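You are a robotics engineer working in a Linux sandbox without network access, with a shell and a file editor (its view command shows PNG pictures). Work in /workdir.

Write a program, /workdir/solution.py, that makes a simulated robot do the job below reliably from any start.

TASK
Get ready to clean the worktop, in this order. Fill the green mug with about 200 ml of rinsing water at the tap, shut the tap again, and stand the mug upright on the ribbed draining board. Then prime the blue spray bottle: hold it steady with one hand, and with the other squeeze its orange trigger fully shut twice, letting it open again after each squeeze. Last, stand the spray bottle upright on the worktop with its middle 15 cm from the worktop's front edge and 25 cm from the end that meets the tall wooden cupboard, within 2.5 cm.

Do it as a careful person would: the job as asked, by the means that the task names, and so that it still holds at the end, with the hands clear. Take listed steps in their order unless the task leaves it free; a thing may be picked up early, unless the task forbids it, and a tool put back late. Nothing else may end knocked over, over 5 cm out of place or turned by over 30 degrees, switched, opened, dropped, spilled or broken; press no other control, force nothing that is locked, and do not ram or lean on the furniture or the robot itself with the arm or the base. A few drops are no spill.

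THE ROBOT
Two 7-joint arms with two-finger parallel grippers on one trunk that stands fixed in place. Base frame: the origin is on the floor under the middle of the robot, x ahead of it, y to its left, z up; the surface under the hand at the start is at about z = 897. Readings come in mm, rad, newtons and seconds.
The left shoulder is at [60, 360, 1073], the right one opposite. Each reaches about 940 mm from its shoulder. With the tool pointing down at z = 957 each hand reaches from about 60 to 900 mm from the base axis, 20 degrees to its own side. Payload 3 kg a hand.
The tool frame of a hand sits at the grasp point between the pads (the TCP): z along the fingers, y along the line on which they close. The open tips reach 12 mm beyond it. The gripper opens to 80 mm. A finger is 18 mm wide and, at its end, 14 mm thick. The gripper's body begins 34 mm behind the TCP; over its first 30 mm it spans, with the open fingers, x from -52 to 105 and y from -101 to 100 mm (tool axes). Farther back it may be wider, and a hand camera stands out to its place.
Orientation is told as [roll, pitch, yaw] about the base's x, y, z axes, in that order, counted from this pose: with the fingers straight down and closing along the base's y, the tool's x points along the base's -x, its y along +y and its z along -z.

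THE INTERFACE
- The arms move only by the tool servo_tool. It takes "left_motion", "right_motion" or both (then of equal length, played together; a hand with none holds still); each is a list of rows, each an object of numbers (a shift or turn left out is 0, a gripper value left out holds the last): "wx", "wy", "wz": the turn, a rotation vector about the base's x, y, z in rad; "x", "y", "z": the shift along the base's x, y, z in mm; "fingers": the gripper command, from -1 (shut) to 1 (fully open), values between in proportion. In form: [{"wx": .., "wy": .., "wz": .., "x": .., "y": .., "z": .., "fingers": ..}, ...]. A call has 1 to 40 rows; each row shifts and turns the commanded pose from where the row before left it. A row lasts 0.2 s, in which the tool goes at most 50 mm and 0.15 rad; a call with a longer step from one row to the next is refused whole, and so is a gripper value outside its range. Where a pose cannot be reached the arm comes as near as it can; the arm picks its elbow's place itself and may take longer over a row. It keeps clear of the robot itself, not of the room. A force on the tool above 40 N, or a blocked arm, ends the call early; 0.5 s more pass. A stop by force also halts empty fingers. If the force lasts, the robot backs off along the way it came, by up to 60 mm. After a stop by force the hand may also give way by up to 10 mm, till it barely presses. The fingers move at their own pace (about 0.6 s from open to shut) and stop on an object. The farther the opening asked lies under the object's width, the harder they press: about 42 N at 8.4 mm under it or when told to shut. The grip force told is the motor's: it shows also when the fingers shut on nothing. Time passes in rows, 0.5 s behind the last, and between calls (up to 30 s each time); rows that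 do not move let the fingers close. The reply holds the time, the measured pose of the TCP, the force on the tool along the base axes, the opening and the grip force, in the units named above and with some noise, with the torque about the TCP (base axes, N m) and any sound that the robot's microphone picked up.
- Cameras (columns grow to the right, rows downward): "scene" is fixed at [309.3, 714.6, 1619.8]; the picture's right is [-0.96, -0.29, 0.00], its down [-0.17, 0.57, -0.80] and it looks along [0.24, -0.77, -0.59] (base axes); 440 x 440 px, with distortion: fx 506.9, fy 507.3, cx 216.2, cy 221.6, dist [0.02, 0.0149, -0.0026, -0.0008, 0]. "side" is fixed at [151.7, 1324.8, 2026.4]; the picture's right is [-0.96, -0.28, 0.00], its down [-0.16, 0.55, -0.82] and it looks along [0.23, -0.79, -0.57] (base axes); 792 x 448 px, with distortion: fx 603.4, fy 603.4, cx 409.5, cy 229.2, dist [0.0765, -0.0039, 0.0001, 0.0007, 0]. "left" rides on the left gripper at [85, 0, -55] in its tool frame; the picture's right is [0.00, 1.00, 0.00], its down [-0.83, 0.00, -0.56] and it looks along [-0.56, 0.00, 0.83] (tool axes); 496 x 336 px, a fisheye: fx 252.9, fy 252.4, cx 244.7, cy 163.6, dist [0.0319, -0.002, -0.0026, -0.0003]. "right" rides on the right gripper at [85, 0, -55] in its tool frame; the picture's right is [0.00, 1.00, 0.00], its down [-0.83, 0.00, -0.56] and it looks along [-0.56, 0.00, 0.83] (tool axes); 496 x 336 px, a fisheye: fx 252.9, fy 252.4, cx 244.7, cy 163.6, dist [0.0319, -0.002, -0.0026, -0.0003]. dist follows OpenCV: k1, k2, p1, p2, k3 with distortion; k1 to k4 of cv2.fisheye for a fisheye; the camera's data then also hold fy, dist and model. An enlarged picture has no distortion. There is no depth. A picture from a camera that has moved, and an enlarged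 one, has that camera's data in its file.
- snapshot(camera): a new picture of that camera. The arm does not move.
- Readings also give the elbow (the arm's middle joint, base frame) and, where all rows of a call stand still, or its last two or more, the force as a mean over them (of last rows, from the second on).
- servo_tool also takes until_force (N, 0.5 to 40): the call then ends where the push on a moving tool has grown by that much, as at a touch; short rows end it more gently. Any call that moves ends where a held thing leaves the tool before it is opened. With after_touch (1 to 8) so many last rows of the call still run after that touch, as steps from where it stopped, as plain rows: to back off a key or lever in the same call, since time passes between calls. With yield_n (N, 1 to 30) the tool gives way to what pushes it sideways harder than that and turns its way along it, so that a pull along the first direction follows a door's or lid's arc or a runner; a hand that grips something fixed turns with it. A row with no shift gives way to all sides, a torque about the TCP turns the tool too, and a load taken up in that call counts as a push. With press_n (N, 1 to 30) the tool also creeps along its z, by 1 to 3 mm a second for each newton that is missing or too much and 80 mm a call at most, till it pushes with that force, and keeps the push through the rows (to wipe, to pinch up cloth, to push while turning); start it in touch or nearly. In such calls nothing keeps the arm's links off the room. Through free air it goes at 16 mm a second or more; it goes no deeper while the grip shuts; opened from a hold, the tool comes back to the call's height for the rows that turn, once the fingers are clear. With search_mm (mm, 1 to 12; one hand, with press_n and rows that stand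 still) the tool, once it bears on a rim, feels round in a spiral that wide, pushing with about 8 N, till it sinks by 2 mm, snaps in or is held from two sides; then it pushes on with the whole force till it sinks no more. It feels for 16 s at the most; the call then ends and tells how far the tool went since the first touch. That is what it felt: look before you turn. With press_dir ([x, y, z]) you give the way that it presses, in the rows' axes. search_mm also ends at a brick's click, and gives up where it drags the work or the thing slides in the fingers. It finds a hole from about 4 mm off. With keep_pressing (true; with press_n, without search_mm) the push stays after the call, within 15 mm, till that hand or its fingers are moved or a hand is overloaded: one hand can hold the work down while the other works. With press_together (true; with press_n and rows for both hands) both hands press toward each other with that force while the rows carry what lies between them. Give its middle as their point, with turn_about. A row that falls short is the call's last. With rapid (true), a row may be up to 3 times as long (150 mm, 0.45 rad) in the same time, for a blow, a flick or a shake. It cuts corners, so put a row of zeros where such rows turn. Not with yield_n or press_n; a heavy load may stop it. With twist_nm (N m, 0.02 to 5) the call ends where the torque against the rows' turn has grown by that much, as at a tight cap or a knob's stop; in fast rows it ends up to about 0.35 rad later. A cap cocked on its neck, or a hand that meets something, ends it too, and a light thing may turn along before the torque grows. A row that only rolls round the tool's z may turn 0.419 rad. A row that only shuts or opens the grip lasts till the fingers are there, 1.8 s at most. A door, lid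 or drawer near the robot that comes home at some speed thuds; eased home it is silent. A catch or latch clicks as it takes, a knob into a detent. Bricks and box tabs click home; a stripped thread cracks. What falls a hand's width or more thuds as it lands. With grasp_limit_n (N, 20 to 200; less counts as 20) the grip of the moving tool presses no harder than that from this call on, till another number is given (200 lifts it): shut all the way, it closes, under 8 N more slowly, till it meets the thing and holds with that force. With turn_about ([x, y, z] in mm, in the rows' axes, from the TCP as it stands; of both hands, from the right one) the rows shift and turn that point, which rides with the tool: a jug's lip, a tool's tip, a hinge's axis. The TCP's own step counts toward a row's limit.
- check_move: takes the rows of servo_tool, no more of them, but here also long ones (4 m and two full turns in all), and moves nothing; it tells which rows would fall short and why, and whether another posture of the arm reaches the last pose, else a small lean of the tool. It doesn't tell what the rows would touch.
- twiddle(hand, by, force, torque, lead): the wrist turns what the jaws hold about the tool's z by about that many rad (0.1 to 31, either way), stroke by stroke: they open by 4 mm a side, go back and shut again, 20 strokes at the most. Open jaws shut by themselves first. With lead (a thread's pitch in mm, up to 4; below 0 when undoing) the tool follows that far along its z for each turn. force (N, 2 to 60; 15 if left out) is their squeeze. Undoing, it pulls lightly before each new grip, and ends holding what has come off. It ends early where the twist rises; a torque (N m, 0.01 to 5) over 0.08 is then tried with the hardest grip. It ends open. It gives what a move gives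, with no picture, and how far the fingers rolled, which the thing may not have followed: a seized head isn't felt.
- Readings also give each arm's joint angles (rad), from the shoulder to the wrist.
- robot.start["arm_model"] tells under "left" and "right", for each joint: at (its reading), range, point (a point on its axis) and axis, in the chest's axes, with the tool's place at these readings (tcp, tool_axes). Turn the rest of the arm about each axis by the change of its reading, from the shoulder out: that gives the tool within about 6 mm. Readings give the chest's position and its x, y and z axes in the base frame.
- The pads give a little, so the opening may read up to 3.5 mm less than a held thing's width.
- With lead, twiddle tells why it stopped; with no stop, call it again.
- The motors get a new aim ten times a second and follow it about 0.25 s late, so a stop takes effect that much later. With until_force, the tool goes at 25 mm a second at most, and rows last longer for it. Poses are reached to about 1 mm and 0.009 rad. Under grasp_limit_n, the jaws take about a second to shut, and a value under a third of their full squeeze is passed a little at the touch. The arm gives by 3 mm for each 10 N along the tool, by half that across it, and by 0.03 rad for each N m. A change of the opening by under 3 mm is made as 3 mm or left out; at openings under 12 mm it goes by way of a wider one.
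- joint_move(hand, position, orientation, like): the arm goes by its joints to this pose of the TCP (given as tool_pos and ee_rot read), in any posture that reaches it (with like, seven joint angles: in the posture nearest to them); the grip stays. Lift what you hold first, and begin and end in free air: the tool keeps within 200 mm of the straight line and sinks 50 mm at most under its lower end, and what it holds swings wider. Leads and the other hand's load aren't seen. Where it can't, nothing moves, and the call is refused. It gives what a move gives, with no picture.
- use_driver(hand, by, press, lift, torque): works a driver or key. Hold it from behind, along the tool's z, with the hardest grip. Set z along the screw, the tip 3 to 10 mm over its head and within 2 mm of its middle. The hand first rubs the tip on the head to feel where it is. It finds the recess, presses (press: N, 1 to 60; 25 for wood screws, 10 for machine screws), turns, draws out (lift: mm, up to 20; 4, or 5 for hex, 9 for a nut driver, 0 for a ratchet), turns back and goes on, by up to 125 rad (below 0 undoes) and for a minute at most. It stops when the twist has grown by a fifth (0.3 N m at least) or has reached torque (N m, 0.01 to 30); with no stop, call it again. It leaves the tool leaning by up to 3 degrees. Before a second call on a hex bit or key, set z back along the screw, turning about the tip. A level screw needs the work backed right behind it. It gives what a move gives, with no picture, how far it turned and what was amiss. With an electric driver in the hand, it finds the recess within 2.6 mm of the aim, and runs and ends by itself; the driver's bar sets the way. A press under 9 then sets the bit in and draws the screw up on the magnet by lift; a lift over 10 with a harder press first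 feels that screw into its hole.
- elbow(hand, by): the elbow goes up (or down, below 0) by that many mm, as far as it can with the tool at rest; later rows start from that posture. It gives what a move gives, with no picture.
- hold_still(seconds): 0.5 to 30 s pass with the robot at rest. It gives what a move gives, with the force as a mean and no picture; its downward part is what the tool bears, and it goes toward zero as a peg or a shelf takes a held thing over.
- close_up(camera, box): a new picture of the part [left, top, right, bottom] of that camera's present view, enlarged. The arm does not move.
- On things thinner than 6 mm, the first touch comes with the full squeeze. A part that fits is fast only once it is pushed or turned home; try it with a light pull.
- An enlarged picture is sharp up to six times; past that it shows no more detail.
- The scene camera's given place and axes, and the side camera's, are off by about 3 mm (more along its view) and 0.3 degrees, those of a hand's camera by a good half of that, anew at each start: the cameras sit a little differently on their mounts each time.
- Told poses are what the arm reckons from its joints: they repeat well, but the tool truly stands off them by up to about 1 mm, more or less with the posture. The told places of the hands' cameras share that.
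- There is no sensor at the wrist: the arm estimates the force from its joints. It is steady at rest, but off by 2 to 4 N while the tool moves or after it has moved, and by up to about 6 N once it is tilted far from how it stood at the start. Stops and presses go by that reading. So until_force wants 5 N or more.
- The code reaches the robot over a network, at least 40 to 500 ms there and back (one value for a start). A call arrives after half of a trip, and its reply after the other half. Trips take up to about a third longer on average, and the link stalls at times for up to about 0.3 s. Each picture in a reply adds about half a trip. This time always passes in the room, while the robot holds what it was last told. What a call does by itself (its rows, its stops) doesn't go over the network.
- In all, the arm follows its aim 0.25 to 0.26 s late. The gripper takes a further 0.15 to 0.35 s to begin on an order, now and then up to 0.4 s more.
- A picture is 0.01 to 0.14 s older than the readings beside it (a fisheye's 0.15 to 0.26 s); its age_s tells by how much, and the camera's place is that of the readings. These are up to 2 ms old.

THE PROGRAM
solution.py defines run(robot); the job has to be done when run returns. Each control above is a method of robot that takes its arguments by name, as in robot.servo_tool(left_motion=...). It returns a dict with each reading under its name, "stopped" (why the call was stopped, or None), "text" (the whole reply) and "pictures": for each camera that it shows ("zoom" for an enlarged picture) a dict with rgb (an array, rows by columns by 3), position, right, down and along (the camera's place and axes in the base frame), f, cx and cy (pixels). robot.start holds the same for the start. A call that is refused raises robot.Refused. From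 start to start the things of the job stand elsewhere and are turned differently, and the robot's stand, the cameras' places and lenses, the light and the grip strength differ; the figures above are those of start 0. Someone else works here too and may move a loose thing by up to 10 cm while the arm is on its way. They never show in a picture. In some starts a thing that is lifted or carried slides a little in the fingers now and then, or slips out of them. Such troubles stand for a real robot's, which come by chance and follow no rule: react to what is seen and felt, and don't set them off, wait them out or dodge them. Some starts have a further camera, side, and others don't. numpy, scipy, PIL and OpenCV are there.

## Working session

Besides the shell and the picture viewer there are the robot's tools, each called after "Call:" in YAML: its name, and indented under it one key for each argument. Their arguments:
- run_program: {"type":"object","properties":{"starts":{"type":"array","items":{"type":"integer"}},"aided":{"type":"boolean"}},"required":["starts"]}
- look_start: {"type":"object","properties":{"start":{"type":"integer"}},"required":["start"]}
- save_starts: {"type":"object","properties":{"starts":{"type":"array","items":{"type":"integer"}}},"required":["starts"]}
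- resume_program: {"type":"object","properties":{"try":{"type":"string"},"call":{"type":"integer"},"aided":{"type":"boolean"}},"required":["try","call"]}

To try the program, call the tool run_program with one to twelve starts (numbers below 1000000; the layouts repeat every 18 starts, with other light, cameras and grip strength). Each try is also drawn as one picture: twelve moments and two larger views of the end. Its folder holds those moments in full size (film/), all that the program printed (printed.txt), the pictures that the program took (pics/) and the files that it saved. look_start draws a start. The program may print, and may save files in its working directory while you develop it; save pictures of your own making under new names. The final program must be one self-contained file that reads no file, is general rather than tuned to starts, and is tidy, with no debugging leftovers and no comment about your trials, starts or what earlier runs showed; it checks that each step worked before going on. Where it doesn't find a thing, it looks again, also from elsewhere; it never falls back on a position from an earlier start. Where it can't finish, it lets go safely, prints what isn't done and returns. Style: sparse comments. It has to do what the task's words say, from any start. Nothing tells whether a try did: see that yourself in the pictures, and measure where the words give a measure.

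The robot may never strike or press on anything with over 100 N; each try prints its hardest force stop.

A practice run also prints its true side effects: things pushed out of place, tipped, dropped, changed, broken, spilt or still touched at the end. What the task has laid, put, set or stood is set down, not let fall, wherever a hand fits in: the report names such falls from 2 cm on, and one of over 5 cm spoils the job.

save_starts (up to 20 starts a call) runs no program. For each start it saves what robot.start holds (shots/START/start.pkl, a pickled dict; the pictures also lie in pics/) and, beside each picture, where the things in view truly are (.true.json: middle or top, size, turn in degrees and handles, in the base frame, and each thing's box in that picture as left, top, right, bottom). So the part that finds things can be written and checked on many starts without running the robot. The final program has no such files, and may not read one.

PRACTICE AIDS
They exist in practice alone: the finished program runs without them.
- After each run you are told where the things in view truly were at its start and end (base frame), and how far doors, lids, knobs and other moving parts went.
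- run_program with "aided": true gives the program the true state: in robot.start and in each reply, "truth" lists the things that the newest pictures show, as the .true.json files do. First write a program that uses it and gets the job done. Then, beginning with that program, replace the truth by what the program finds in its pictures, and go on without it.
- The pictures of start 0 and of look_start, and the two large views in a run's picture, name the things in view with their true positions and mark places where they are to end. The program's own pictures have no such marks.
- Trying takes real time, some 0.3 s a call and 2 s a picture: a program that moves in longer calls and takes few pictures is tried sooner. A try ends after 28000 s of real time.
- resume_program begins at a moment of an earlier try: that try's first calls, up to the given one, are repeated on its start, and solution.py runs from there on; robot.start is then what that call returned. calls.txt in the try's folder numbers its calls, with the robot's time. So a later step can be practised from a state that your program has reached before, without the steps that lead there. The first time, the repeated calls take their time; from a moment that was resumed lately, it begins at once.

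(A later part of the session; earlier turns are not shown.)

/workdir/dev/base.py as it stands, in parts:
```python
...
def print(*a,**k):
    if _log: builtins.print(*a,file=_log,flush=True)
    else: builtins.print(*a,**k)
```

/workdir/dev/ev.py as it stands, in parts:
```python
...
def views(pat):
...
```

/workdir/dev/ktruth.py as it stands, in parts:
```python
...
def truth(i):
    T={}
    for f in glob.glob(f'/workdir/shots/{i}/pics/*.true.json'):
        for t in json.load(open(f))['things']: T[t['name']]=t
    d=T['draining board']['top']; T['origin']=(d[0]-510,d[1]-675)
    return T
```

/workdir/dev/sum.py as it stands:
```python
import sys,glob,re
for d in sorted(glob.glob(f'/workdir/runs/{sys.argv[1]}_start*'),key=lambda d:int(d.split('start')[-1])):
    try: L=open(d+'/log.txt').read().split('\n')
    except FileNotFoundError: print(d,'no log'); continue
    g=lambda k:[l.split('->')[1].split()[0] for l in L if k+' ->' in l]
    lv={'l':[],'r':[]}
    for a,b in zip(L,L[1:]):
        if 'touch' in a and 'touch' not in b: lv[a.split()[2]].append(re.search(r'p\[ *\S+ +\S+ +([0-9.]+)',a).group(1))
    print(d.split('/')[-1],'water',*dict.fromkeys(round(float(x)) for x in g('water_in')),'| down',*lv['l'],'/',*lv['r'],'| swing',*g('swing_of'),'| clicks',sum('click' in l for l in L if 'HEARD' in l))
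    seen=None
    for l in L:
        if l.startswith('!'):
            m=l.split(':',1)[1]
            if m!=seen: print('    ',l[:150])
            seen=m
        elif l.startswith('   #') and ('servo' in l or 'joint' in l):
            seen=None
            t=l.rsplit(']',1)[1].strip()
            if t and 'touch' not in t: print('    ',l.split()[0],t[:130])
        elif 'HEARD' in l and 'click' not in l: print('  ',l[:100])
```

```bash
cd /workdir; cat dev/p2a.py dev/p2b.py
```

```text
# ---------------------------------------------------------------- pictures

def square_grid(middle, reach, step):
    offsets = np.arange(-reach, reach + step / 2, step)
    return middle + np.stack(np.meshgrid(offsets, offsets, 0.0), -1).reshape(-1, 3)


class View:
    """A picture of a hand's camera, whole (fisheye) or enlarged (pinhole)."""

    def __init__(self, picture):
        self.rgb = np.asarray(picture["rgb"], np.float32)
        self.position = np.array(picture["position"], float)
        self.axes = np.array([picture[name] for name in ("right", "down", "along")], float)
        self.focal = np.array([picture["f"], picture.get("fy", picture["f"])])
        self.centre = np.array([picture["cx"], picture["cy"]])
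        self.size = np.array(self.rgb.shape[1::-1])
        self.fisheye = np.r_[picture["dist"][::-1], 1] if picture.get("model") == "fisheye" else None

    def project(self, points):
        q = (np.asarray(points, float) - self.position) @ self.axes.T
        if self.fisheye is None:
            scale = 1 / np.maximum(q[..., 2], 1.0)
        else:
            off_axis = np.maximum(np.hypot(q[..., 0], q[..., 1]), 1e-9)
            angle = np.arctan2(off_axis, q[..., 2]).clip(0, 1.6)
            scale = angle * np.polyval(self.fisheye, angle ** 2) / off_axis
        return self.centre + self.focal * q[..., :2] * scale[..., None]

    def ray(self, pixel):
        q = (np.asarray(pixel, float) - self.centre) / self.focal
        if self.fisheye is None:
            return unit(np.r_[q, 1] @ self.axes)
        angle = radius = max(np.linalg.norm(q), 1e-9)
        for _ in range(8):
            angle = radius / np.polyval(self.fisheye, angle ** 2)
        return np.r_[q * np.sin(angle) / radius, np.cos(angle)] @ self.axes

    def on_level(self, pixel, z):
        ray = self.ray(pixel)
        return self.position + ray * (z - self.position[2]) / ray[2]

    def shows(self, points, margin=2):
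        pixels = self.project(points)
        return ((pixels > margin) & (pixels < self.size - 1 - margin)).all(-1)

    def sample(self, image, points):
        pixels = self.project(points).astype(np.float32)
        return cv2.remap(image, pixels[..., 0], pixels[..., 1], cv2.INTER_LINEAR, borderMode=cv2.BORDER_REPLICATE)

    def box_around(self, point, radius):
        half = min(self.focal[0] * radius / np.linalg.norm(point - self.position), self.size[1] / 2 - 1)
        middle = self.project(point).clip(half, self.size - half)
        return [int(edge) for edge in (*(middle - half), *(middle + half))]

    def channels(self):
        return np.moveaxis(np.log(cv2.GaussianBlur(self.rgb, (0, 0), 0.7) + 6), -1, 0)


def camera_mount(view, pose, opening):
    """Where the camera sits in the tool's frame, told by the edges of the two black finger pads."""
    brightness, pull, across = view.channels().mean(0), np.zeros(3), np.zeros((3, 3))
    told = relative(view.position, pose)
    for side in (-1, 1):
        edge = np.array([9.0, side * (opening / 2 + 9), 2.4])
        outward, forward = np.meshgrid(np.arange(-14, 14.1, 0.2), np.arange(-16, 16.1, 0.2))
        spots = edge + np.stack([0 * outward, side * outward, forward], -1)
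        patch = view.sample(brightness, placed(spots, pose))
        step = (np.roll(patch, -5, 1) - np.roll(patch, 5, 1)).clip(0, 1.0)
        band = cv2.blur(patch, (15, 1))
        step = np.minimum(step, np.roll(band, -14, 1) - np.roll(band, 14, 1) + 0.3)
        score = cv2.GaussianBlur(cv2.blur(step, (1, 77)), (0, 0), 2)[40:-40, 25:-25]
        ray = unit(spots[40:-40, 25:-25][np.unravel_index(score.argmax(), score.shape)] - told)
        across += np.eye(3) - np.outer(ray, ray)
        pull += edge - ray * (ray @ edge)
    mount = np.linalg.solve(across, pull)
    return mount if np.linalg.norm(mount - told) < 14 else told


def edge_line(a, b, normal, number):
    return np.column_stack([np.linspace(a, b, number), np.full(number, TOP), np.tile([*normal, 0], (number, 1))])


# Points on the sink's front, right and back edges, the cupboard and the front edge; normals face the brighter side.
EDGES = np.vstack([
    edge_line([267, 45], [267, 600], [-1, 0], 20), edge_line([290, 20], [680, 20], [0, -1], 14),
    edge_line([763, 60], [763, 300], [1, 0], 6), edge_line([25, -1], [520, -1], [0, 1], 14),
    edge_line([1, 40], [1, 520], [1, 0], 14)])


def find_worktop(view):
    red, _, blue = view.channels()
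    brightness = 0.75 * blue + 0.25 * red
    points, normals = EDGES[:, :3], EDGES[:, 3:]

    def contrast(frame, offsets, width, slides):
        across, steps = (normals @ frame.R.T)[:, None], 0
        for slide in slides:
            spots = placed(points, frame)[:, None] + offsets + slide * np.cross(across, UP)
            steps += view.sample(brightness, spots + width * across) - view.sample(brightness, spots - width * across)
        return steps * view.shows(spots) / len(slides)

    grid = square_grid(np.array([275.0, -500.0, 0.0]), 200, 5)
    tries = [(contrast(Pose(np.zeros(3), spin(yaw)), grid, 5, [0]).clip(-0.1, 0.3).sum(0), yaw)
             for yaw in np.arange(-12, 13, 1.5)]
    scores, yaw = max(tries, key=lambda entry: entry[0].max())
    guess = np.r_[grid[scores.argmax(), :2], yaw]
    for reach in (10, 5):
        frame = Worktop(*guess).frame
        offsets = np.linspace(-reach, reach, 61)[:, None] * (normals @ frame.R.T)[:, None]
        steps = contrast(frame, offsets, 2, np.arange(-12, 13, 3))
        best = steps.argmax(1)
        clear = (steps.max(1) > 0.08) & (best > 0) & (best < 60)
        if min(np.abs(normals[clear, :2]).sum(0)) < 8:
            return None
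        seen = (placed(points, frame) + offsets[np.arange(len(points)), best])[clear]
        fit = least_squares(lambda x: ((Worktop(*x).local(seen) - points[clear]) * normals[clear]).sum(1),
                            guess, loss="soft_l1")
        guess = fit.x
    return Worktop(*guess) if (np.abs(fit.fun) < 3).sum() > 26 else None


def swing_of(views, worktop, outline, headings):
    """The heading at which an arm of the tap, given by two (out, half width, z) stations, fits the pictures' edges."""
    stations, scores = np.linspace(*outline, 30), np.zeros(len(headings))
    for view in views:
        brightness = view.channels().mean(0)
        for i, heading in enumerate(headings):
            ahead, aside = along(heading), along(heading + 90)
            middle = worktop.at(*TAP, 0) - stations[:, :1] * ahead + stations[:, 2:] * UP
            spots = np.array([middle + (side * stations[:, 1:2] + by) * aside
                              for side in (-1, 1) for by in np.linspace(-1.5, 1.5, 5)])
            across, lengthwise = (np.abs(view.sample(brightness, spots + step) - view.sample(brightness, spots - step))
                                  for step in (0.8 * aside, 0.8 * ahead))
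            edges = (across / (across + 6 * lengthwise + 0.06)) ** 2
            scores[i] += np.sqrt(edges.reshape(2, 5, 30).mean(2).max(1).prod()) / len(views)
    peak = np.abs(headings - headings[scores.argmax()]) < 7
    if scores.max() < max(0.12, 1.35 * scores[~peak].max()):
        return None
    return np.average(headings, weights=peak * (scores - 0.7 * scores.max()).clip(0))


def greenness(view):
    red, green, blue = view.channels()
    return green - (red + blue) / 2


def bottle_colours(view):
    red, green, blue = view.channels()
    return (blue - red > 0.3) & (blue - green > 0.15), (red - green > 0.62) & (red > np.log(45))


def spot_of(view, colour, worktop, height, floors):
    """The place on one of the floors that shows the most of a colour at a height above it."""
    u, v = np.meshgrid(np.arange(0, 660, 8.0), np.arange(30, 1000, 8.0))
    spots = []
    for floor in floors:
        places = placed(np.stack([u, v, np.full_like(u, floor + height)], -1), worktop.frame)
        there = ((worktop.inside_basin(places) > 0) == (floor == BASIN_FLOOR)) & view.shows(places)
        if floor == BASIN_FLOOR:
            share = (view.position[2] - TOP) / (view.position[2] - floor - height)
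            there &= worktop.inside_basin(view.position + share * (places - view.position)) > 0
        amount = cv2.GaussianBlur(view.sample(colour.astype(np.float32), places) * there, (0, 0), 3)
        spots.append((amount.max(), places.reshape(-1, 3)[amount.argmax()]))
    amount, place = max(spots, key=lambda spot: spot[0])
    return at_height(place, worktop.floor_under(place)) if amount > 0.02 else None


def fit_mug(view, near, reach):
    """The upright mug whose rim lies near a point: its foot, with x toward the handle."""
    green, ring = greenness(view), along(np.arange(0, 360, 4.0))
    rim = near
    for reach, step, blur in ((reach, 2.0, 1.5), (3, 0.5, 0.5)):
        soft = cv2.GaussianBlur(green, (0, 0), blur * view.focal[0] / np.linalg.norm(near - view.position) / 2)
        grid = square_grid(rim, reach, step)[:, None]
        rise = view.sample(soft, grid + (38.5 + step / 2) * ring) - view.sample(soft, grid + (36.5 - step / 2) * ring)
        rim = grid[rise.clip(-0.2, 0.2).sum(1).argmax(), 0]
    radii = np.arange(33, 43, 0.2)
    for _ in range(2):
        spokes = rim + ring[:, None] * radii[:, None]
        profile = view.sample(green, spokes)
        rise = profile[:, 6:] - profile[:, :-6]
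        clear = (rise.max(1) > 0.1) & view.shows(spokes).all(1)
        if clear.sum() < 28:
            return None
        rays = (rim + ring * radii[rise.argmax(1) + 3, None] - view.position)[clear]

        def misses(centre):
            hits = view.position + rays * ((centre[2] - view.position[2]) / rays[:, 2:])
            return np.r_[np.linalg.norm(hits - centre, axis=1) - MUG_RING, 0.08 * (centre[2] - near[2])]

        fit = least_squares(misses, rim, loss="cauchy", f_scale=0.4)
        rim = fit.x
    if (np.abs(fit.fun) < 0.7).sum() < 28 or abs(rim[2] - near[2]) > 12:
        return None
    handle = np.array([[out, side, -down] for out, down in ((50, 9), (58, 11), (65, 16), (71, 25), (74, 38))
                       for side in (-4, 0, 4)], float)
    headings = np.arange(-180, 180, 3.0)
    amount = view.sample(green, np.array([placed(handle, Pose(rim, spin(h))) for h in headings])).clip(0, 0.3)
    return Pose(rim - MUG_HEIGHT * UP, spin(headings[amount.mean(1).argmax()]))


def water_in(view, mug):
    """Millilitres in the mug, from the line on its far wall below which the glaze looks bluer."""
    red, _, blue = view.channels()
    rim, depths = mug.p + MUG_HEIGHT * UP, np.arange(3, MUG_DEPTH, 0.25)
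    far_wall = rim + MUG_BORE * along(heading_of(rim - view.position) + np.arange(-48, 48, 0.5))
    tint = view.sample(blue - red, far_wall - depths[:, None, None] * UP)
    tint = cv2.blur(tint, (12, 8))[:, 6::12]
    steps = np.median(tint[12:] - tint[:-12], axis=1)
    if steps.max() < 0.05:
        return 0.0
    return (MUG_DEPTH - depths[steps.argmax() + 6]) * ML_PER_MM


def bottle_parts():
    """Convex pieces of the spray bottle with their colours; x points along the nozzle."""
    def oval(z, half_width, half_thickness):
        return along(np.arange(0, 360, 18.0)) * [half_width, half_thickness, 0] + z * UP

    def block(xs, half_thickness, zs):
        return np.array([[x, y, z] for x in xs for y in (-half_thickness, half_thickness) for z in zs], float)

    body = [oval(*section) for section in (
        (2, 51, 28), (97, 52, 29), (110, 49.5, 27.5), (125, 43, 23.5), (140, 35.5, 20.5), (160, 24, 19.5),
        (175, 16, 16), (183, 13.5, 13.5), (206, 13.5, 13.5))]
    label = np.vstack([along(np.arange(42, 139, 12.0)) * [52, 29, 0] + z * UP for z in (10, 92)])
    return ([("blue", np.vstack(pair)) for pair in zip(body, body[1:])]
            + [("any", label), ("any", label * [1, -1, 1]),
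               ("orange", np.vstack([oval(206, 16, 16), oval(226, 16, 16)])),
               ("orange", np.vstack([oval(226, 11, 11), oval(238, 11, 11)])),
               ("orange", block((46, 59.5), 8, (251, 267))), ("orange", block((39, 47), 7, (201, 238))),
               ("white", block((-20, 45), 12, (238, 270))), ("white", block((-40, -20), 12, (228, 256)))])


class BottleMatch:
    """Rates how well the bottle at a pose explains the blue and orange in a picture."""

    def __init__(self, view, above=0):
        self.view = view
        self.parts = [part for part in bottle_parts() if part[1][:, 2].min() >= above]
        self.points = np.vstack([points for _, points in self.parts])
        self.breaks = np.cumsum([len(points) for _, points in self.parts])[:-1]
        self.middles = np.array([points.mean(0) for _, points in self.parts])
        self.blue, self.orange = (mask.astype(np.uint8) for mask in bottle_colours(view))

    def counts(self, pose):
        """Pixels that should be blue, that are, that should be orange, and that are."""
        drawn = {"blue": np.zeros_like(self.blue), "orange": np.zeros_like(self.blue)}
        outlines = np.split((16 * self.view.project(placed(self.points, pose))).clip(-1e5, 1e5).astype(np.int32),
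                            self.breaks)
        for i in np.argsort(-np.linalg.norm(placed(self.middles, pose) - self.view.position, axis=1)):
            hull = cv2.convexHull(outlines[i])
            for colour, canvas in drawn.items():
                cv2.fillConvexPoly(canvas, hull, int(colour == self.parts[i][0]), shift=4)
        return [cv2.countNonZero(image) for image in (
            drawn["blue"], drawn["blue"] & self.blue, drawn["orange"], drawn["orange"] & self.orange)]

    def score(self, pose):
        blue, found_blue, orange, found_orange = self.counts(pose)
        return found_blue - 0.45 * blue + 2 * (found_orange - 0.4 * orange)

    def improve(self, pose, moves, sizes):
        """Climbs by steps, each a shift along and a turn about the bottle's own axes."""
        best = self.score(pose)
        for size in sizes:
            for _ in range(25):
                tries = [Pose(placed(step[:3], pose), pose.R @ spin(step[3]))
                         for move in moves for step in (size * move, -size * move)]
                scores = [self.score(other) for other in tries]
                if max(scores) <= best:
                    break
                best, pose = max(scores), tries[np.argmax(scores)]
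        return pose

    def accepted(self, pose, orange_share=0.4):
        blue, found_blue, orange, found_orange = self.counts(pose)
        return pose if found_blue > 0.7 * blue > 200 and found_orange >= orange_share * orange else None


def fit_bottle(view, near, headings):
    """The upright bottle near a point: its foot, with x along the nozzle."""
    match = BottleMatch(view)
    moves = np.array([[1, 0, 0, 0], [0, 1, 0, 0], [0, 0, 0, 1.5], [0.7, 0.7, 0, 0], [0.7, -0.7, 0, 0]])
    rough = max((match.improve(Pose(near, spin(heading)), moves, (16, 6)) for heading in headings), key=match.score)
    return match.accepted(match.improve(rough, moves, (3, 1.2, 0.5)))
```

```bash
cd /workdir; export OMP_NUM_THREADS=1; python dev/sum.py 010; grep -n "water_in" runs/010_start10/log.txt; grep -n "carry_bottle\|take_bottle\|!" runs/010_start10/log.txt
```

```text
010_start7 water 0 120 191 190 247 192 | down 1001. 999.9 1016.3 / 837.4 973.2 | swing 36.4 2.6 | clicks 2
     #27 stopped in row 15 (left hand): the held thing left the tool
     ! carry_bottle: the left hand did not arrive (stopped in row 15 (left hand): the held thing left the tool; the commanded pose is now the measured one)
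010_start8 water 0 114 196 197 252 198 | down 1000.3 1000.1 1000.2 / 841.3 975.5 | swing 37.3 4.5 | clicks 2
010_start9 water 0 306 123 191 | down 999.8 999.9 999.9 / 839.9 975.5 | swing 37.4 6.1 | clicks 2
     ! carry_mug: it does not stand where it stood
010_start10 water 0 224 120 189 190 251 | down 1001. 1016.8 1016.3 999.9 / 837.1 991.7 | swing 37.5 5.0 | clicks 2
     #108 stopped in row 3 (left hand): the force on the tool passed its limit at 40 N (the readings are from after the stop)
     ! carry_bottle: the left hand did not arrive (stopped in row 3 (left hand): the force on the tool passed its limit at 40 N (the readings are from afte
010_start14 water 0 250 117 195 253 197 | down 1000.2 1000.2 1000.2 / 838.8 974.2 | swing 37.0 3.4 | clicks 2
     ! plan: the right arm has no clear way
010_start15 water 0 252 124 189 190 247 193 | down 1000.1 1000.4 1000.1 / 837.2 975.3 | swing 37.2 3.7 | clicks 2
     ! carry_mug: it does not stand where it stood
010_start16 water 0 251 122 195 196 256 198 | down 1003.2 1000.1 1005.2 / 837.1 972.1 | swing 37.4 4.8 | clicks 2
010_start17 water 0 244 126 194 251 196 | down 1000.6 1013.7 1000.6 / 836.7 976.9 | swing 37.9 7.8 | clicks 2
18:  water_in -> 0.0
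24:  water_in -> 0.0
77:  water_in -> 0.0
85:  water_in -> 223.7
102:  water_in -> 0.0
118:  water_in -> 119.8
134:  water_in -> 189.1
143:  water_in -> 190.0
150:  water_in -> 189.1
158:  water_in -> 251.4
176:  water_in -> 223.7
25:carry_bottle
26:take_bottle
179:carry_bottle
187:! carry_bottle: the left hand did not arrive (stopped in row 3 (left hand): the force on the tool passed its limit at 40 N (the readings are from after the stop); the commanded pose is now the measured one)
191:carry_bottle
192:take_bottle
252:carry_bottle
```

```bash
cd /workdir; sed -n 24,62p runs/010_start10/log.txt | cut -c1-190; echo ...; sed -n 148,275p runs/010_start10/log.txt | sed 's/ q\[.*\]//' | cut -c1-190
```

```text
  water_in -> 0.0
carry_bottle
take_bottle
find_bottle
  plan -> leg(0.0,None,[],n1) cpu0.0
   #12 t18 l servo n3 p[ 329.9  380.  1289.2] e0.8 w80.0 g0.2 F[ 0.7 -0.1  1.8] q[0.32, -1.01, -0.28, 2.33, -0.06, 1.61, -0.74] 
   #13 rest w80.0 F[0.5 0.  1.8]
   #14 snapshot l TRUTH mug [ 334.6 -133.6  947. ] h-104 t0 bot [ 447.    85.5 1035. ] h-90 t0 trig -0.0
  spot_of -> [456.3  64.9 900. ]
  plan -> leg(0.0,None,[],n1) cpu0.0
   #15 t21 l servo n7 p[ 336.1  203.5 1290.9] e1.3 w80.0 g0.0 F[-0.7 -0.3  1.5] q[0.4, -0.91, 0.02, 2.35, 0.16, 1.4, -0.46] 
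   #16 rest w80.0 F[-0.8 -0.7  1.9]
   #17 close_up l TRUTH mug [ 334.6 -133.6  947. ] h-104 t0 bot [ 447.    85.5 1035. ] h-90 t0 trig -0.0
  match P([448.4  84.3 900. ] h-87) [9213, 8212, 1779, 1351]
  fit_bottle -> P([448.4  84.3 900. ] h-87)
  plan -> leg(0.9,-87.00000000000001,[-30],n3) cpu0.2
   #18 t25 l servo n10 p[ 440.6  228.6 1133.9] e1.2 w80.0 g0.1 F[0.1 1.1 2.4] q[1.01, -0.9, -0.95, 2.68, 0.56, 0.84, -1.69] 
   #19 t26 l joint n0 p[ 441.3  229.3 1135.2] e0.6 w80.0 g0.0 F[0.1 1.2 2.2] q[0.75, -0.69, -0.74, 2.64, 0.84, 1.01, -1.89] 
   #20 t28 l servo n5 p[ 441.   229.1 1045.2] e0.3 w80.0 g0.1 F[-1.   1.3  2.2] q[0.87, -0.54, -0.91, 2.71, 0.96, 0.95, -2.16] 
   #21 rest w80.0 F[-0.8  1.2  2.2]
   #22 close_up l TRUTH mug [ 334.6 -133.6  947. ] h-104 t0 bot [ 447.    85.5 1035. ] h-90 t0 trig -0.0
  match P([448.5  81.8 900. ] h-87) [18424, 13658, 1049, 447]
   #23 t30 l servo n5 p[ 443.9  166.8 1022.5] e0.2 w80.0 g0.1 F[-0.7  2.1  2.3] q[1.06, -0.43, -0.91, 2.7, 1.2, 0.86, -2.27] 
   #24 rest w80.0 F[-0.5  2.1  2.4]
   #25 close_up l TRUTH mug [ 334.6 -133.6  947. ] h-104 t0 bot [ 447.    85.5 1035. ] h-90 t0 trig -0.0
  match P([447.1  80.2 900. ] h-87) [29004, 22587, 1521, 810]
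   #26 t35 l servo n15 p[ 446.9  103.4 1000.2] e1.0 w80.0 g0.0 F[-0.7  2.4  1.9] q[1.22, -0.25, -0.9, 2.64, 1.47, 0.85, -2.4] 
   #27 t37 l servo n1 p[ 446.8  103.3 1000.5] e1.2 w55.2 g25.5 F[-1.3  0.7  1.5] q[1.25, -0.26, -0.93, 2.64, 1.47, 0.85, -2.4] 
  plan -> leg(0.0,None,[],n2) cpu0.0
   #28 t42 l servo n23 p[ 462.3  380.1 1014.7] e0.5 w55.2 g25.1 F[-0.5  0.5 -4.8] q[0.98, -0.27, -1.42, 2.46, 0.78, 1.37, -2.37] 
   #29 t43 l servo n4 p[ 462.2  380.  1008.9] e0.3 w55.2 g25.5 F[-1.   1.3 -4.6] q[1.02, -0.25, -1.46, 2.46, 0.8, 1.37, -2.39] 
   #30 t46 l servo n16 p[ 461.8  380.9 1000.6] e14.6 w55.2 g24.8 F[ 0.   0.6 -2.8] q[1.09, -0.25, -1.54, 2.46, 0.8, 1.36, -2.41] stopped in row 10 (left hand): touch
   #31 t47 l servo n10 p[ 462.4  380.8 1001. ] e15.0 w55.2 g25.2 F[-1.   1.7 -1.8] q[1.09, -0.24, -1.54, 2.46, 0.8, 1.36, -2.41] stopped in row 4 (left hand): touch
   #32 t48 l servo n1 p[ 461.7  379.9 1000.9] e1.1 w80.0 g0.1 F[-0.6  1.4  2. ] q[1.09, -0.24, -1.53, 2.46, 0.8, 1.36, -2.41] 
   #33 t49 l servo n1 p[462.1 378.9 999.8] e1.1 w80.0 g0.0 F[-1.1  2.1  2.3] q[1.08, -0.24, -1.52, 2.46, 0.8, 1.36, -2.4] 
   #34 t51 l servo n1 p[461.9 378.6 999.9] e1.4 w55.6 g25.0 F[-0.5  1.3  2.3] q[1.08, -0.24, -1.52, 2.46, 0.8, 1.36, -2.4] 
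find_tap
  plan -> leg(0.0,None,[],n1) cpu0.0
   #35 t54 r servo n13 p[ 768.2 -149.4 1180.6] e1.4 w80.0 g0.0 F[-1.1  0.3  0.8] q[0.04, 0.38, 0.26, 1.4, 0.13, 1.01, -0.57] 
...
   #84 close_up r TRUTH mug [ 753.5 -182.7  803. ] h-167 t0 bot [ 461.1  363.5 1035. ] h-92 t0 lev 0.0 dome -1.1 trig -0.0
  fit_mug -> P([ 752.4 -183.   756.7] h-168)
  water_in -> 189.1
carry_mug
  plan -> leg(0.0,['40.5', '28'],[],n1) cpu0.0
   #85 t150 r servo n7 p[ 744.  -280.7  941.2] e2.7 w36.3 g0.1 F[-0.1  1.1  2. ] 
   #86 t151 r servo n6 p[ 765.8 -216.1  875. ] e2.8 w36.3 g0.1 F[0.5 0.  0.5] 
   #87 rest w36.3 F[ 0.4 -0.4  0.6]
   #88 close_up r TRUTH mug [ 753.5 -182.7  803. ] h-167 t0 bot [ 461.1  363.5 1035. ] h-92 t0 lev 0.0 dome -1.1 trig -0.0
  fit_mug -> P([ 752.8 -183.3  756.1] h-162)
  water_in -> 251.4
   #89 t155 r servo n10 p[ 775.2 -208.6  836. ] e2.9 w36.3 g0.1 F[-0.7  0.7  2. ] 
  plan -> leg(0.0,['[757.8 175.3 892. ]', '40.3'],[],n8) cpu0.0
   #90 t156 r servo n1 p[ 774.6 -209.3  837. ] e2.5 w6.3 g24.8 F[-2.9 -0.3  3. ] 
   #91 t164 r servo n33 p[ 639.9 -250.5 1004.6] e96.4 w5.5 g24.9 F[ 0.8  1.4 -4.3] 
   #92 t172 r servo n39 p[781.6 148.6 995.7] e7.8 w4.6 g25.3 F[ 3.  -0.4  8.4] 
   #93 t173 r servo n1 p[780.4 148.3 993.5] e5.6 w4.8 g25.3 F[4.9 1.8 9.6] 
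   #94 t174 r servo n4 p[780.8 147.5 992.9] e10.9 w4.8 g24.9 F[ 3.2 -0.6 21.8] 
   #95 t176 r servo n16 p[781.2 148.2 992.4] e33.4 w5.0 g24.8 F[ 1.9 -0.2  0.5] stopped in row 8 (right hand): touch
   #96 t178 r servo n23 p[779.8 148.  991.7] e32.7 w5.2 g24.5 F[ 1.4  2.2 -1.5] stopped in row 5 (right hand): touch
   #97 t179 r servo n1 p[779.7 148.3 992.1] e0.5 w36.1 g0.1 F[0.3 0.3 0.2] 
   #98 t182 r servo n11 p[ 750.6   75.3 1078.1] e0.2 w36.1 g0.1 F[0.3 1.5 0.1] 
find_mug
  plan -> leg(0.8,None,[],n1) cpu0.0
   #99 t184 r servo n7 p[ 634.1  103.7 1189.9] e1.0 w80.0 g0.1 F[-0.2  1.2  1.7] 
   #100 rest w80.0 F[0.  1.  1.8]
   #101 close_up r TRUTH mug [759.4 173.6 939. ] h-166 t7 bot [ 461.1  363.5 1035. ] h-92 t0 lev 0.0 dome -1.1 trig -0.0
  fit_mug -> P([748.1 171.1 894.3] h-162)
  water_in -> 223.7
  plan -> leg(0.0,None,[],n1) cpu0.0
   #102 t188 r servo n13 p[ 379.4 -200.6 1299.9] e0.9 w80.0 g0.0 F[-0.1  2.2  0.4] 
carry_bottle
  plan -> leg(0.0,None,[],n2) cpu0.0
   #103 t194 l servo n26 p[ 466.9   51.  1016.9] e2.3 w55.4 g25.0 F[-1.1  7.3  7.8] 
   #104 t195 l servo n4 p[ 467.    50.9 1016.8] e7.9 w55.4 g24.3 F[-3.4  7.  23.8] 
   #105 t197 l servo n16 p[ 466.9   50.5 1016.9] e30.9 w55.4 g24.8 F[-0.8  3.7  0.3] stopped in row 4 (left hand): touch
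   #106 t198 l servo n21 p[ 466.8   50.6 1016.8] e30.8 w55.4 g24.3 F[-0.1  2.1  0.9] stopped in row 4 (left hand): touch
   #107 t199 l servo n1 p[ 465.8   50.3 1017.1] e1.1 w80.0 g0.1 F[-0.8  1.4  0.9] 
   #108 t200 l servo n3 p[ 466.2   50.6 1006.3] e6.4 w80.0 g0.0 F[-1.6  3.2  2.1] stopped in row 3 (left hand): the force on the tool passed its limit at 40 N (the readings are from after th
! carry_bottle: the left hand did not arrive (stopped in row 3 (left hand): the force on the tool passed its limit at 40 N (the readings are from after the stop); the commanded pose is now t
let_go
   #109 t201 l servo n1 p[ 466.3   50.6 1006.4] e0.1 w80.0 g0.1 F[-1.5  2.2  1.3] 
   #110 t204 l servo n11 p[ 488.7  173.3 1051.7] e0.6 w80.0 g0.0 F[-1.  -0.8  1.9] 
carry_bottle
take_bottle
find_bottle
  plan -> leg(0.0,None,[],n1) cpu0.0
   #111 t207 l servo n11 p[ 330.4  380.9 1289.9] e1.0 w80.0 g0.2 F[ 0.5 -0.6  1.2] 
   #112 rest w80.0 F[ 0.3 -0.2  1.5]
   #113 snapshot l TRUTH mug [759.4 173.6 939. ] h-166 t7 bot [ 464.7   38.4 1035. ] h-102 t0 trig -0.0
  spot_of -> [472.5  16.9 900. ]
  plan -> leg(0.0,None,[],n1) cpu0.0
   #114 t210 l servo n8 p[ 353.7  156.2 1292.6] e1.0 w80.0 g0.1 F[0.5 0.7 0.4] 
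   #115 rest w80.0 F[1.1 0.  1.4]
   #116 close_up l TRUTH mug [759.4 173.6 939. ] h-166 t7 bot [ 464.7   38.4 1035. ] h-102 t0 trig -0.0
  match P([465.7  37.7 900. ] h-99) [9404, 8209, 2118, 1568]
  fit_bottle -> P([465.7  37.7 900. ] h-99)
  plan -> leg(0.0,-99.45,[],n2) cpu0.0
   #117 t215 l servo n16 p[ 490.3  181.7 1045.8] e1.5 w80.0 g0.1 F[-1.   0.3  3.4] 
   #118 rest w80.0 F[-1.2  1.1  3. ]
   #119 close_up l TRUTH mug [759.4 173.6 939. ] h-166 t7 bot [ 464.7   38.4 1035. ] h-102 t0 trig -0.0
  match P([464.7  32.3 900. ] h-99) [17883, 13714, 1025, 450]
   #120 t218 l servo n5 p[ 480.3  120.1 1023.8] e2.0 w80.0 g0.1 F[-0.8  2.2  2.4] 
   #121 rest w80.0 F[-0.8  2.   2.1]
   #122 close_up l TRUTH mug [759.4 173.6 939. ] h-166 t7 bot [ 464.7   38.4 1035. ] h-102 t0 lev 0.0 trig -0.0
  match P([465.   33.8 900. ] h-99) [28651, 22091, 1493, 631]
   #123 t223 l servo n15 p[ 469.9   58.3 1000.6] e1.4 w80.0 g0.2 F[-0.7  1.9  3. ] 
   #124 t225 l servo n1 p[ 469.5   58.5 1000.6] e1.3 w55.2 g25.0 F[-0.6  1.1  2.3] 
  plan -> leg(0.0,None,[],n2) cpu0.0
   #125 t227 l servo n6 p[ 467.9   51.1 1016.4] e2.2 w54.6 g24.0 F[2.1 1.5 1.7] 
   #126 t228 l servo n4 p[ 468.    51.2 1016.3] e7.5 w54.6 g24.7 F[-1.6  2.1 17.6] 
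   #127 t230 l servo n16 p[ 468.    51.4 1016.3] e30.4 w54.6 g25.1 F[0.7 0.5 1.6] stopped in row 4 (left hand): touch
   #128 t231 l servo n21 p[ 468.    51.3 1016.3] e30.4 w54.6 g24.7 F[0.8 0.2 1. ] stopped in row 4 (left hand): touch
   #129 t232 l servo n1 p[ 468.1   51.3 1016.3] e0.1 w79.6 g0.0 F[ 0.7 -0.1  1. ] 
   #130 t233 l servo n3 p[466.3  49.2 999.9] e0.8 w79.6 g0.1 F[0.2 1.1 2.4] 
   #131 t235 l servo n1 p[ 466.7   49.3 1000.1] e0.4 w55.0 g25.3 F[-1.3  1.2  3.9] 
squeeze_twice
  plan -> leg(0.0,None,[],n2) cpu0.0
   #132 t241 r servo n28 p[ 372.8   30.7 1108.6] e1.5 w80.0 g0.0 F[0.1 0.9 1.8] 
   #133 rest w80.0 F[0.1 1.  1.9]
   #134 close_up r TRUTH mug [759.4 173.6 939. ] h-166 t7 bot [ 463.6   32.4 1035. ] h-100 t0 lev 0.0 trig -0.0
  match P([463.8  31.9 900. ] h-100) [11495, 10922, 12480, 8996]
   #135 t247 r servo n19 p[ 457.1   17.3 1108.7] e1.1 w80.0 g0.0 F[-0.1  1.   1.9] 
   #136 t248 r servo n1 p[ 457.1   17.4 1108.7] e1.1 w67.0 g0.1 F[0.2 1.1 1.7] 
   #137 t250 r servo n4 p[ 457.9   22.6 1108.3] e1.4 w52.3 g24.8 F[ 1.3 -2.1  1.8] 
      HEARD 'click' heard: click
stops so far: 1, the hardest at 40 N
   #138 t251 r servo n1 p[ 457.9   22.7 1108.3] e1.4 w52.3 g24.8 F[ 1.1 -2.3  1.9] 
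   #139 rest w52.3 F[ 1.4 -2.2  1.7]
   #140 t253 r servo n2 p[ 456.9   17.5 1108.5] e1.4 w80.0 g0.0 F[0.9 2.3 1.2] 
   #141 rest w80.0 F[1.  1.8 1.4]
   #142 t255 r servo n1 p[ 456.9   17.2 1108.6] e1.3 w67.0 g0.1 F[0.9 2.  1.2] 
   #143 t258 r servo n4 p[ 457.9   22.7 1108.1] e1.5 w52.3 g24.4 F[ 0.9 -0.4 -0.2] 
      HEARD 'click' heard: click
stops so far: 1, the hardest at 40 N
   #144 t258 r servo n1 p[ 457.9   22.8 1108.1] e1.5 w52.3 g24.8 F[ 0.7 -0.5 -0.4] 
   #145 rest w52.3 F[ 0.6 -0.3 -0.5]
   #146 t261 r servo n2 p[ 456.3   17.4 1108.6] e1.9 w80.0 g0.0 F[1.1 1.  0.7] 
   #147 rest w80.0 F[1.1 1.1 0.8]
   #148 t268 r servo n23 p[ 328.7   38.  1218.5] e1.2 w80.0 g0.0 F[ 0.8  0.5 -0.3] 
  squeeze_twice -> True
  plan -> leg(0.0,None,[],n1) cpu0.0
   #149 t271 r servo n13 p[ 308.7 -281.6 1359.4] e1.4 w80.0 g0.1 F[-0.8  1.6  0. ] 
place_bottle
carry_bottle
  plan -> leg(0.0,None,[],n2) cpu0.0
   #150 t276 l servo n24 p[ 402.  -232.3 1014.7] e1.0 w55.0 g24.5 F[ 0.6  1.6 -6.7] 
   #151 t278 l servo n4 p[ 401.6 -231.5 1008.5] e0.5 w55.0 g24.8 F[ 0.8  1.2 -5.5] 
   #152 t280 l servo n16 p[ 401.5 -231.8  999.9] e13.9 w55.0 g24.6 F[ 1.8  1.4 -2. ] stopped in row 11 (left hand): touch
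   #153 t282 l servo n10 p[ 401.5 -231.7  999.9] e13.9 w55.0 g24.9 F[ 1.4  1.8 -1.3] stopped in row 5 (left hand): touch
   #154 t284 l servo n1 p[ 401.5 -231.8 1000. ] e0.1 w80.0 g0.0 F[0.3 2.1 0.5] 
   #155 t284 l servo n1 p[ 401.5 -231.7  999.8] e0.3 w80.0 g0.2 F[0.1 2.2 0.7] 
let_go
   #156 t285 l servo n1 p[ 401.5 -231.8  999.9] e0.3 w80.0 g0.1 F[0.6 2.1 0.7] 
   #157 t288 l servo n11 p[ 412.  -107.  1045.7] e0.8 w80.0 g0.0 F[0.4 0.1 2.1] 
   #158 rest w80.0 F[ 0.3 -0.2  2. ]
   #159 close_up l TRUTH mug [759.4 173.6 939. ] h-166 t7 bot [ 400.4 -248.5 1035. ] h-96 t0 trig -0.0
  match P([ 401. -254.  900.] h-95) [18459, 14720, 1042, 379]
  plan -> leg(0.0,None,[],n1) cpu0.0
   #160 t293 l servo n16 p[ 330.1  379.2 1289.9] e0.8 w80.0 g0.1 F[2.  0.2 1. ] 
```

```bash
cd /workdir; ls runs/010_start10 runs/010_start10/film; cat dev/ev.py; for d in runs/010_* runs/009_* runs/008* runs/007*; do echo $d $(grep -o "mug \[[^]]*\] h[-0-9]* t[0-9.]*" $d/log.txt | tail -1); done
```

```text
runs/010_start10:
calls.txt
film
film.png
log.txt
pics
printed.txt
solution.py
views.pkl

runs/010_start10/film:
00_0s.png
01_19s.png
02_37s.png
03_61s.png
04_81s.png
05_99s.png
06_118s.png
07_143s.png
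08_173s.png
09_218s.png
10_255s.png
11_293s.png
import sys; sys.path.insert(0,'/workdir/dev')
from lib import *
def views(pat):
    for d in sorted(glob.glob(f'/workdir/runs/{pat}/views.pkl'),key=lambda d:(d.split('_start')[0],int(d.split('start')[-1].split('/')[0]))):
        for e in pickle.load(open(d,'rb')):
            v=View.__new__(View); v.rgb=cv2.imdecode(e['rgb'],1).astype(np.float32)
            for k in('position','axes','focal','centre','fisheye'): setattr(v,k,e[k])
            v.size=np.array(v.rgb.shape[1::-1]); v.run=d.split('/')[-2]; v.n=e['n']; v.by=e['by']; v.args=e['args']; v.truth=e['truth']; v.hand=Pose(*e['hand'])
            m=v.truth.get('mug'); v.mug=m and Pose(np.array(m['centre'])-19*along(m['yaw'])-47*UP,spin(m['yaw']))
            b=v.truth.get('spray bottle'); v.bottle=b and Pose(np.array(b['centre'])+3.5*along(b['yaw'])-135*UP,spin(b['yaw']+180))
            v.start=int(v.run.split('start')[1]); yield v
runs/010_start10 mug [759.4 173.6 939. ] h-166 t7
runs/010_start14 mug [758. 173.8 939. ] h-129 t1
runs/010_start15 mug [743.2 205.7 940. ] h-134 t1
runs/010_start16 mug [741.4 207.2 940. ] h-127 t1
runs/010_start17 mug [772.4 145.9 940. ] h-165 t1
runs/010_start7 mug [740.8 202.6 940. ] h-17 t1
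runs/010_start8 mug [740. 206.3 940. ] h2 t1
runs/010_start9 mug [742.3 209.5 940. ] h-139 t1
runs/009_start1 mug [739.1 208.7 940. ] h-138 t1
runs/009_start14 mug [ 804.9 -132.4 803. ] h-125 t0
runs/009_start2 mug [759.3 174.8 940. ] h-149 t1
runs/009_start3 mug [740.3 203.9 940. ] h116 t1
runs/009_start5 mug [742.2 203.4 940. ] h-126 t1
runs/009_start6 mug [723. 194.2 940. ] h-161 t1
runs/009_start7 mug [ 728. -224. 803.] h180 t0
runs/009_start8 mug [739. 203.2 940. ] h51 t1
runs/008_start0 mug [759.9 124. 941. ] h174 t1
runs/007_start0
runs/007_start1
runs/007_start2
runs/007_start3
runs/007_start4
runs/007_start5
```

View /workdir/runs/010_start10/film.png

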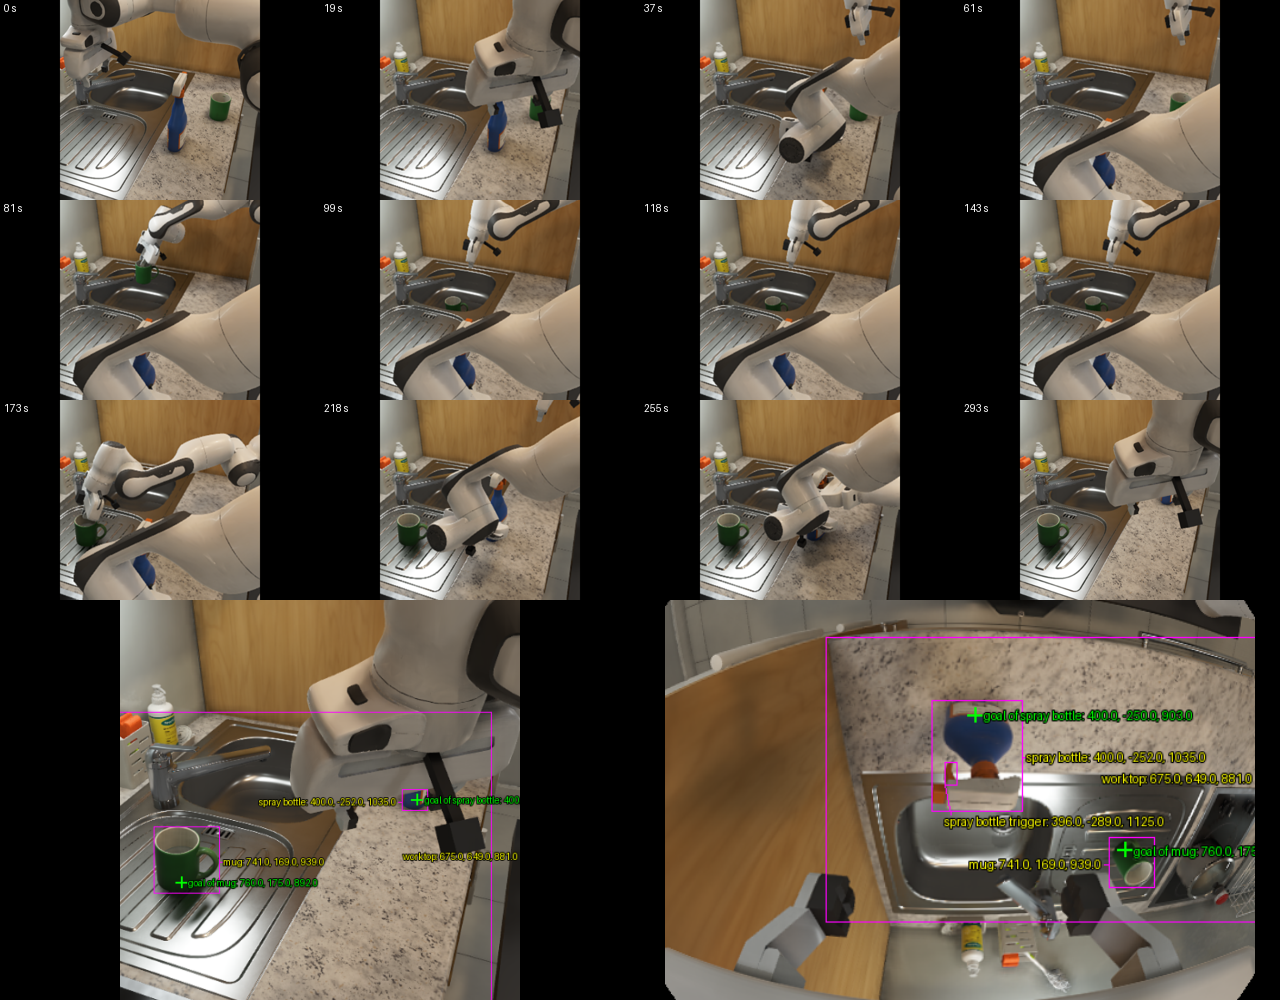

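```bash
cd /workdir; export OMP_NUM_THREADS=1; cat > /tmp/a.py <<'E'
import sys; sys.path.insert(0,'/workdir/dev')
from ev import *
ims=[]
for v in views('010_start1[0457]'):
    if 'stand_mug_on_drainer' in v.by or (v.mug is not None and v.mug.p[2]>885 and v.mug.p[0]>700 and 'view_mug' in v.by):
        if v.mug.p[2]>885:
            print(v.run,v.n,v.by,v.rgb.shape,v.truth['mug'])
            ims.append(cv2.resize(v.rgb,(500,500)))
cv2.imwrite('/tmp/m.png',np.hstack(ims)[...,::-1])
E
python /tmp/a.py; ls runs/010_start10/pics | head -50
```

```text
010_start10 101 ['mug_near', 'view_mug', 'find_mug', 'attempt', 'retry'] (496, 496, 3) {'name': 'mug', 'centre': [741.0, 169.0, 939.0], 'size': [116.0, 78.0, 95.0], 'yaw': -166.0, 'tilt': 7, 'foot_top_z': [884.0, 993.0], 'handles': [[688.0, 156.0, 940.0]]}
010_start14 107 ['mug_near', 'view_mug', 'find_mug', 'attempt', 'retry'] (496, 496, 3) {'name': 'mug', 'centre': [746.0, 159.0, 939.0], 'size': [116.0, 78.0, 95.0], 'yaw': -129.0, 'tilt': 1, 'foot_top_z': [890.0, 988.0], 'handles': [[712.0, 118.0, 946.0]]}
010_start15 131 ['mug_near', 'view_mug', 'find_mug', 'attempt', 'retry'] (496, 496, 3) {'name': 'mug', 'centre': [730.0, 192.0, 940.0], 'size': [116.0, 78.0, 95.0], 'yaw': -134.0, 'tilt': 1, 'foot_top_z': [891.0, 989.0], 'handles': [[693.0, 153.0, 947.0]]}
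010_start17 102 ['mug_near', 'view_mug', 'find_mug', 'attempt', 'retry'] (496, 496, 3) {'name': 'mug', 'centre': [754.0, 141.0, 940.0], 'size': [116.0, 78.0, 95.0], 'yaw': -165.0, 'tilt': 1, 'foot_top_z': [891.0, 988.0], 'handles': [[702.0, 128.0, 947.0]]}
000_left.json
000_left.png
000_right.json
000_right.png
000_scene.json
000_scene.png
000_side.json
000_side.png
005_right.json
005_right.png
009_right.json
009_right.png
010_zoom.json
010_zoom.png
013_zoom.json
013_zoom.png
017_left.json
017_left.png
020_zoom.json
020_zoom.png
026_zoom.json
026_zoom.png
030_zoom.json
030_zoom.png
046_zoom.json
046_zoom.png
049_zoom.json
049_zoom.png
053_zoom.json
053_zoom.png
058_zoom.json
058_zoom.png
075_zoom.json
075_zoom.png
087_zoom.json
087_zoom.png
098_zoom.json
098_zoom.png
103_zoom.json
103_zoom.png
106_zoom.json
106_zoom.png
111_zoom.json
111_zoom.png
127_zoom.json
127_zoom.png
141_left.json
141_left.png
144_zoom.json
144_zoom.png[ WARN:0@0.656] global loadsave.cpp:1063 imwrite_ Unsupported depth image for selected encoder is fallbacked to CV_8U.
```

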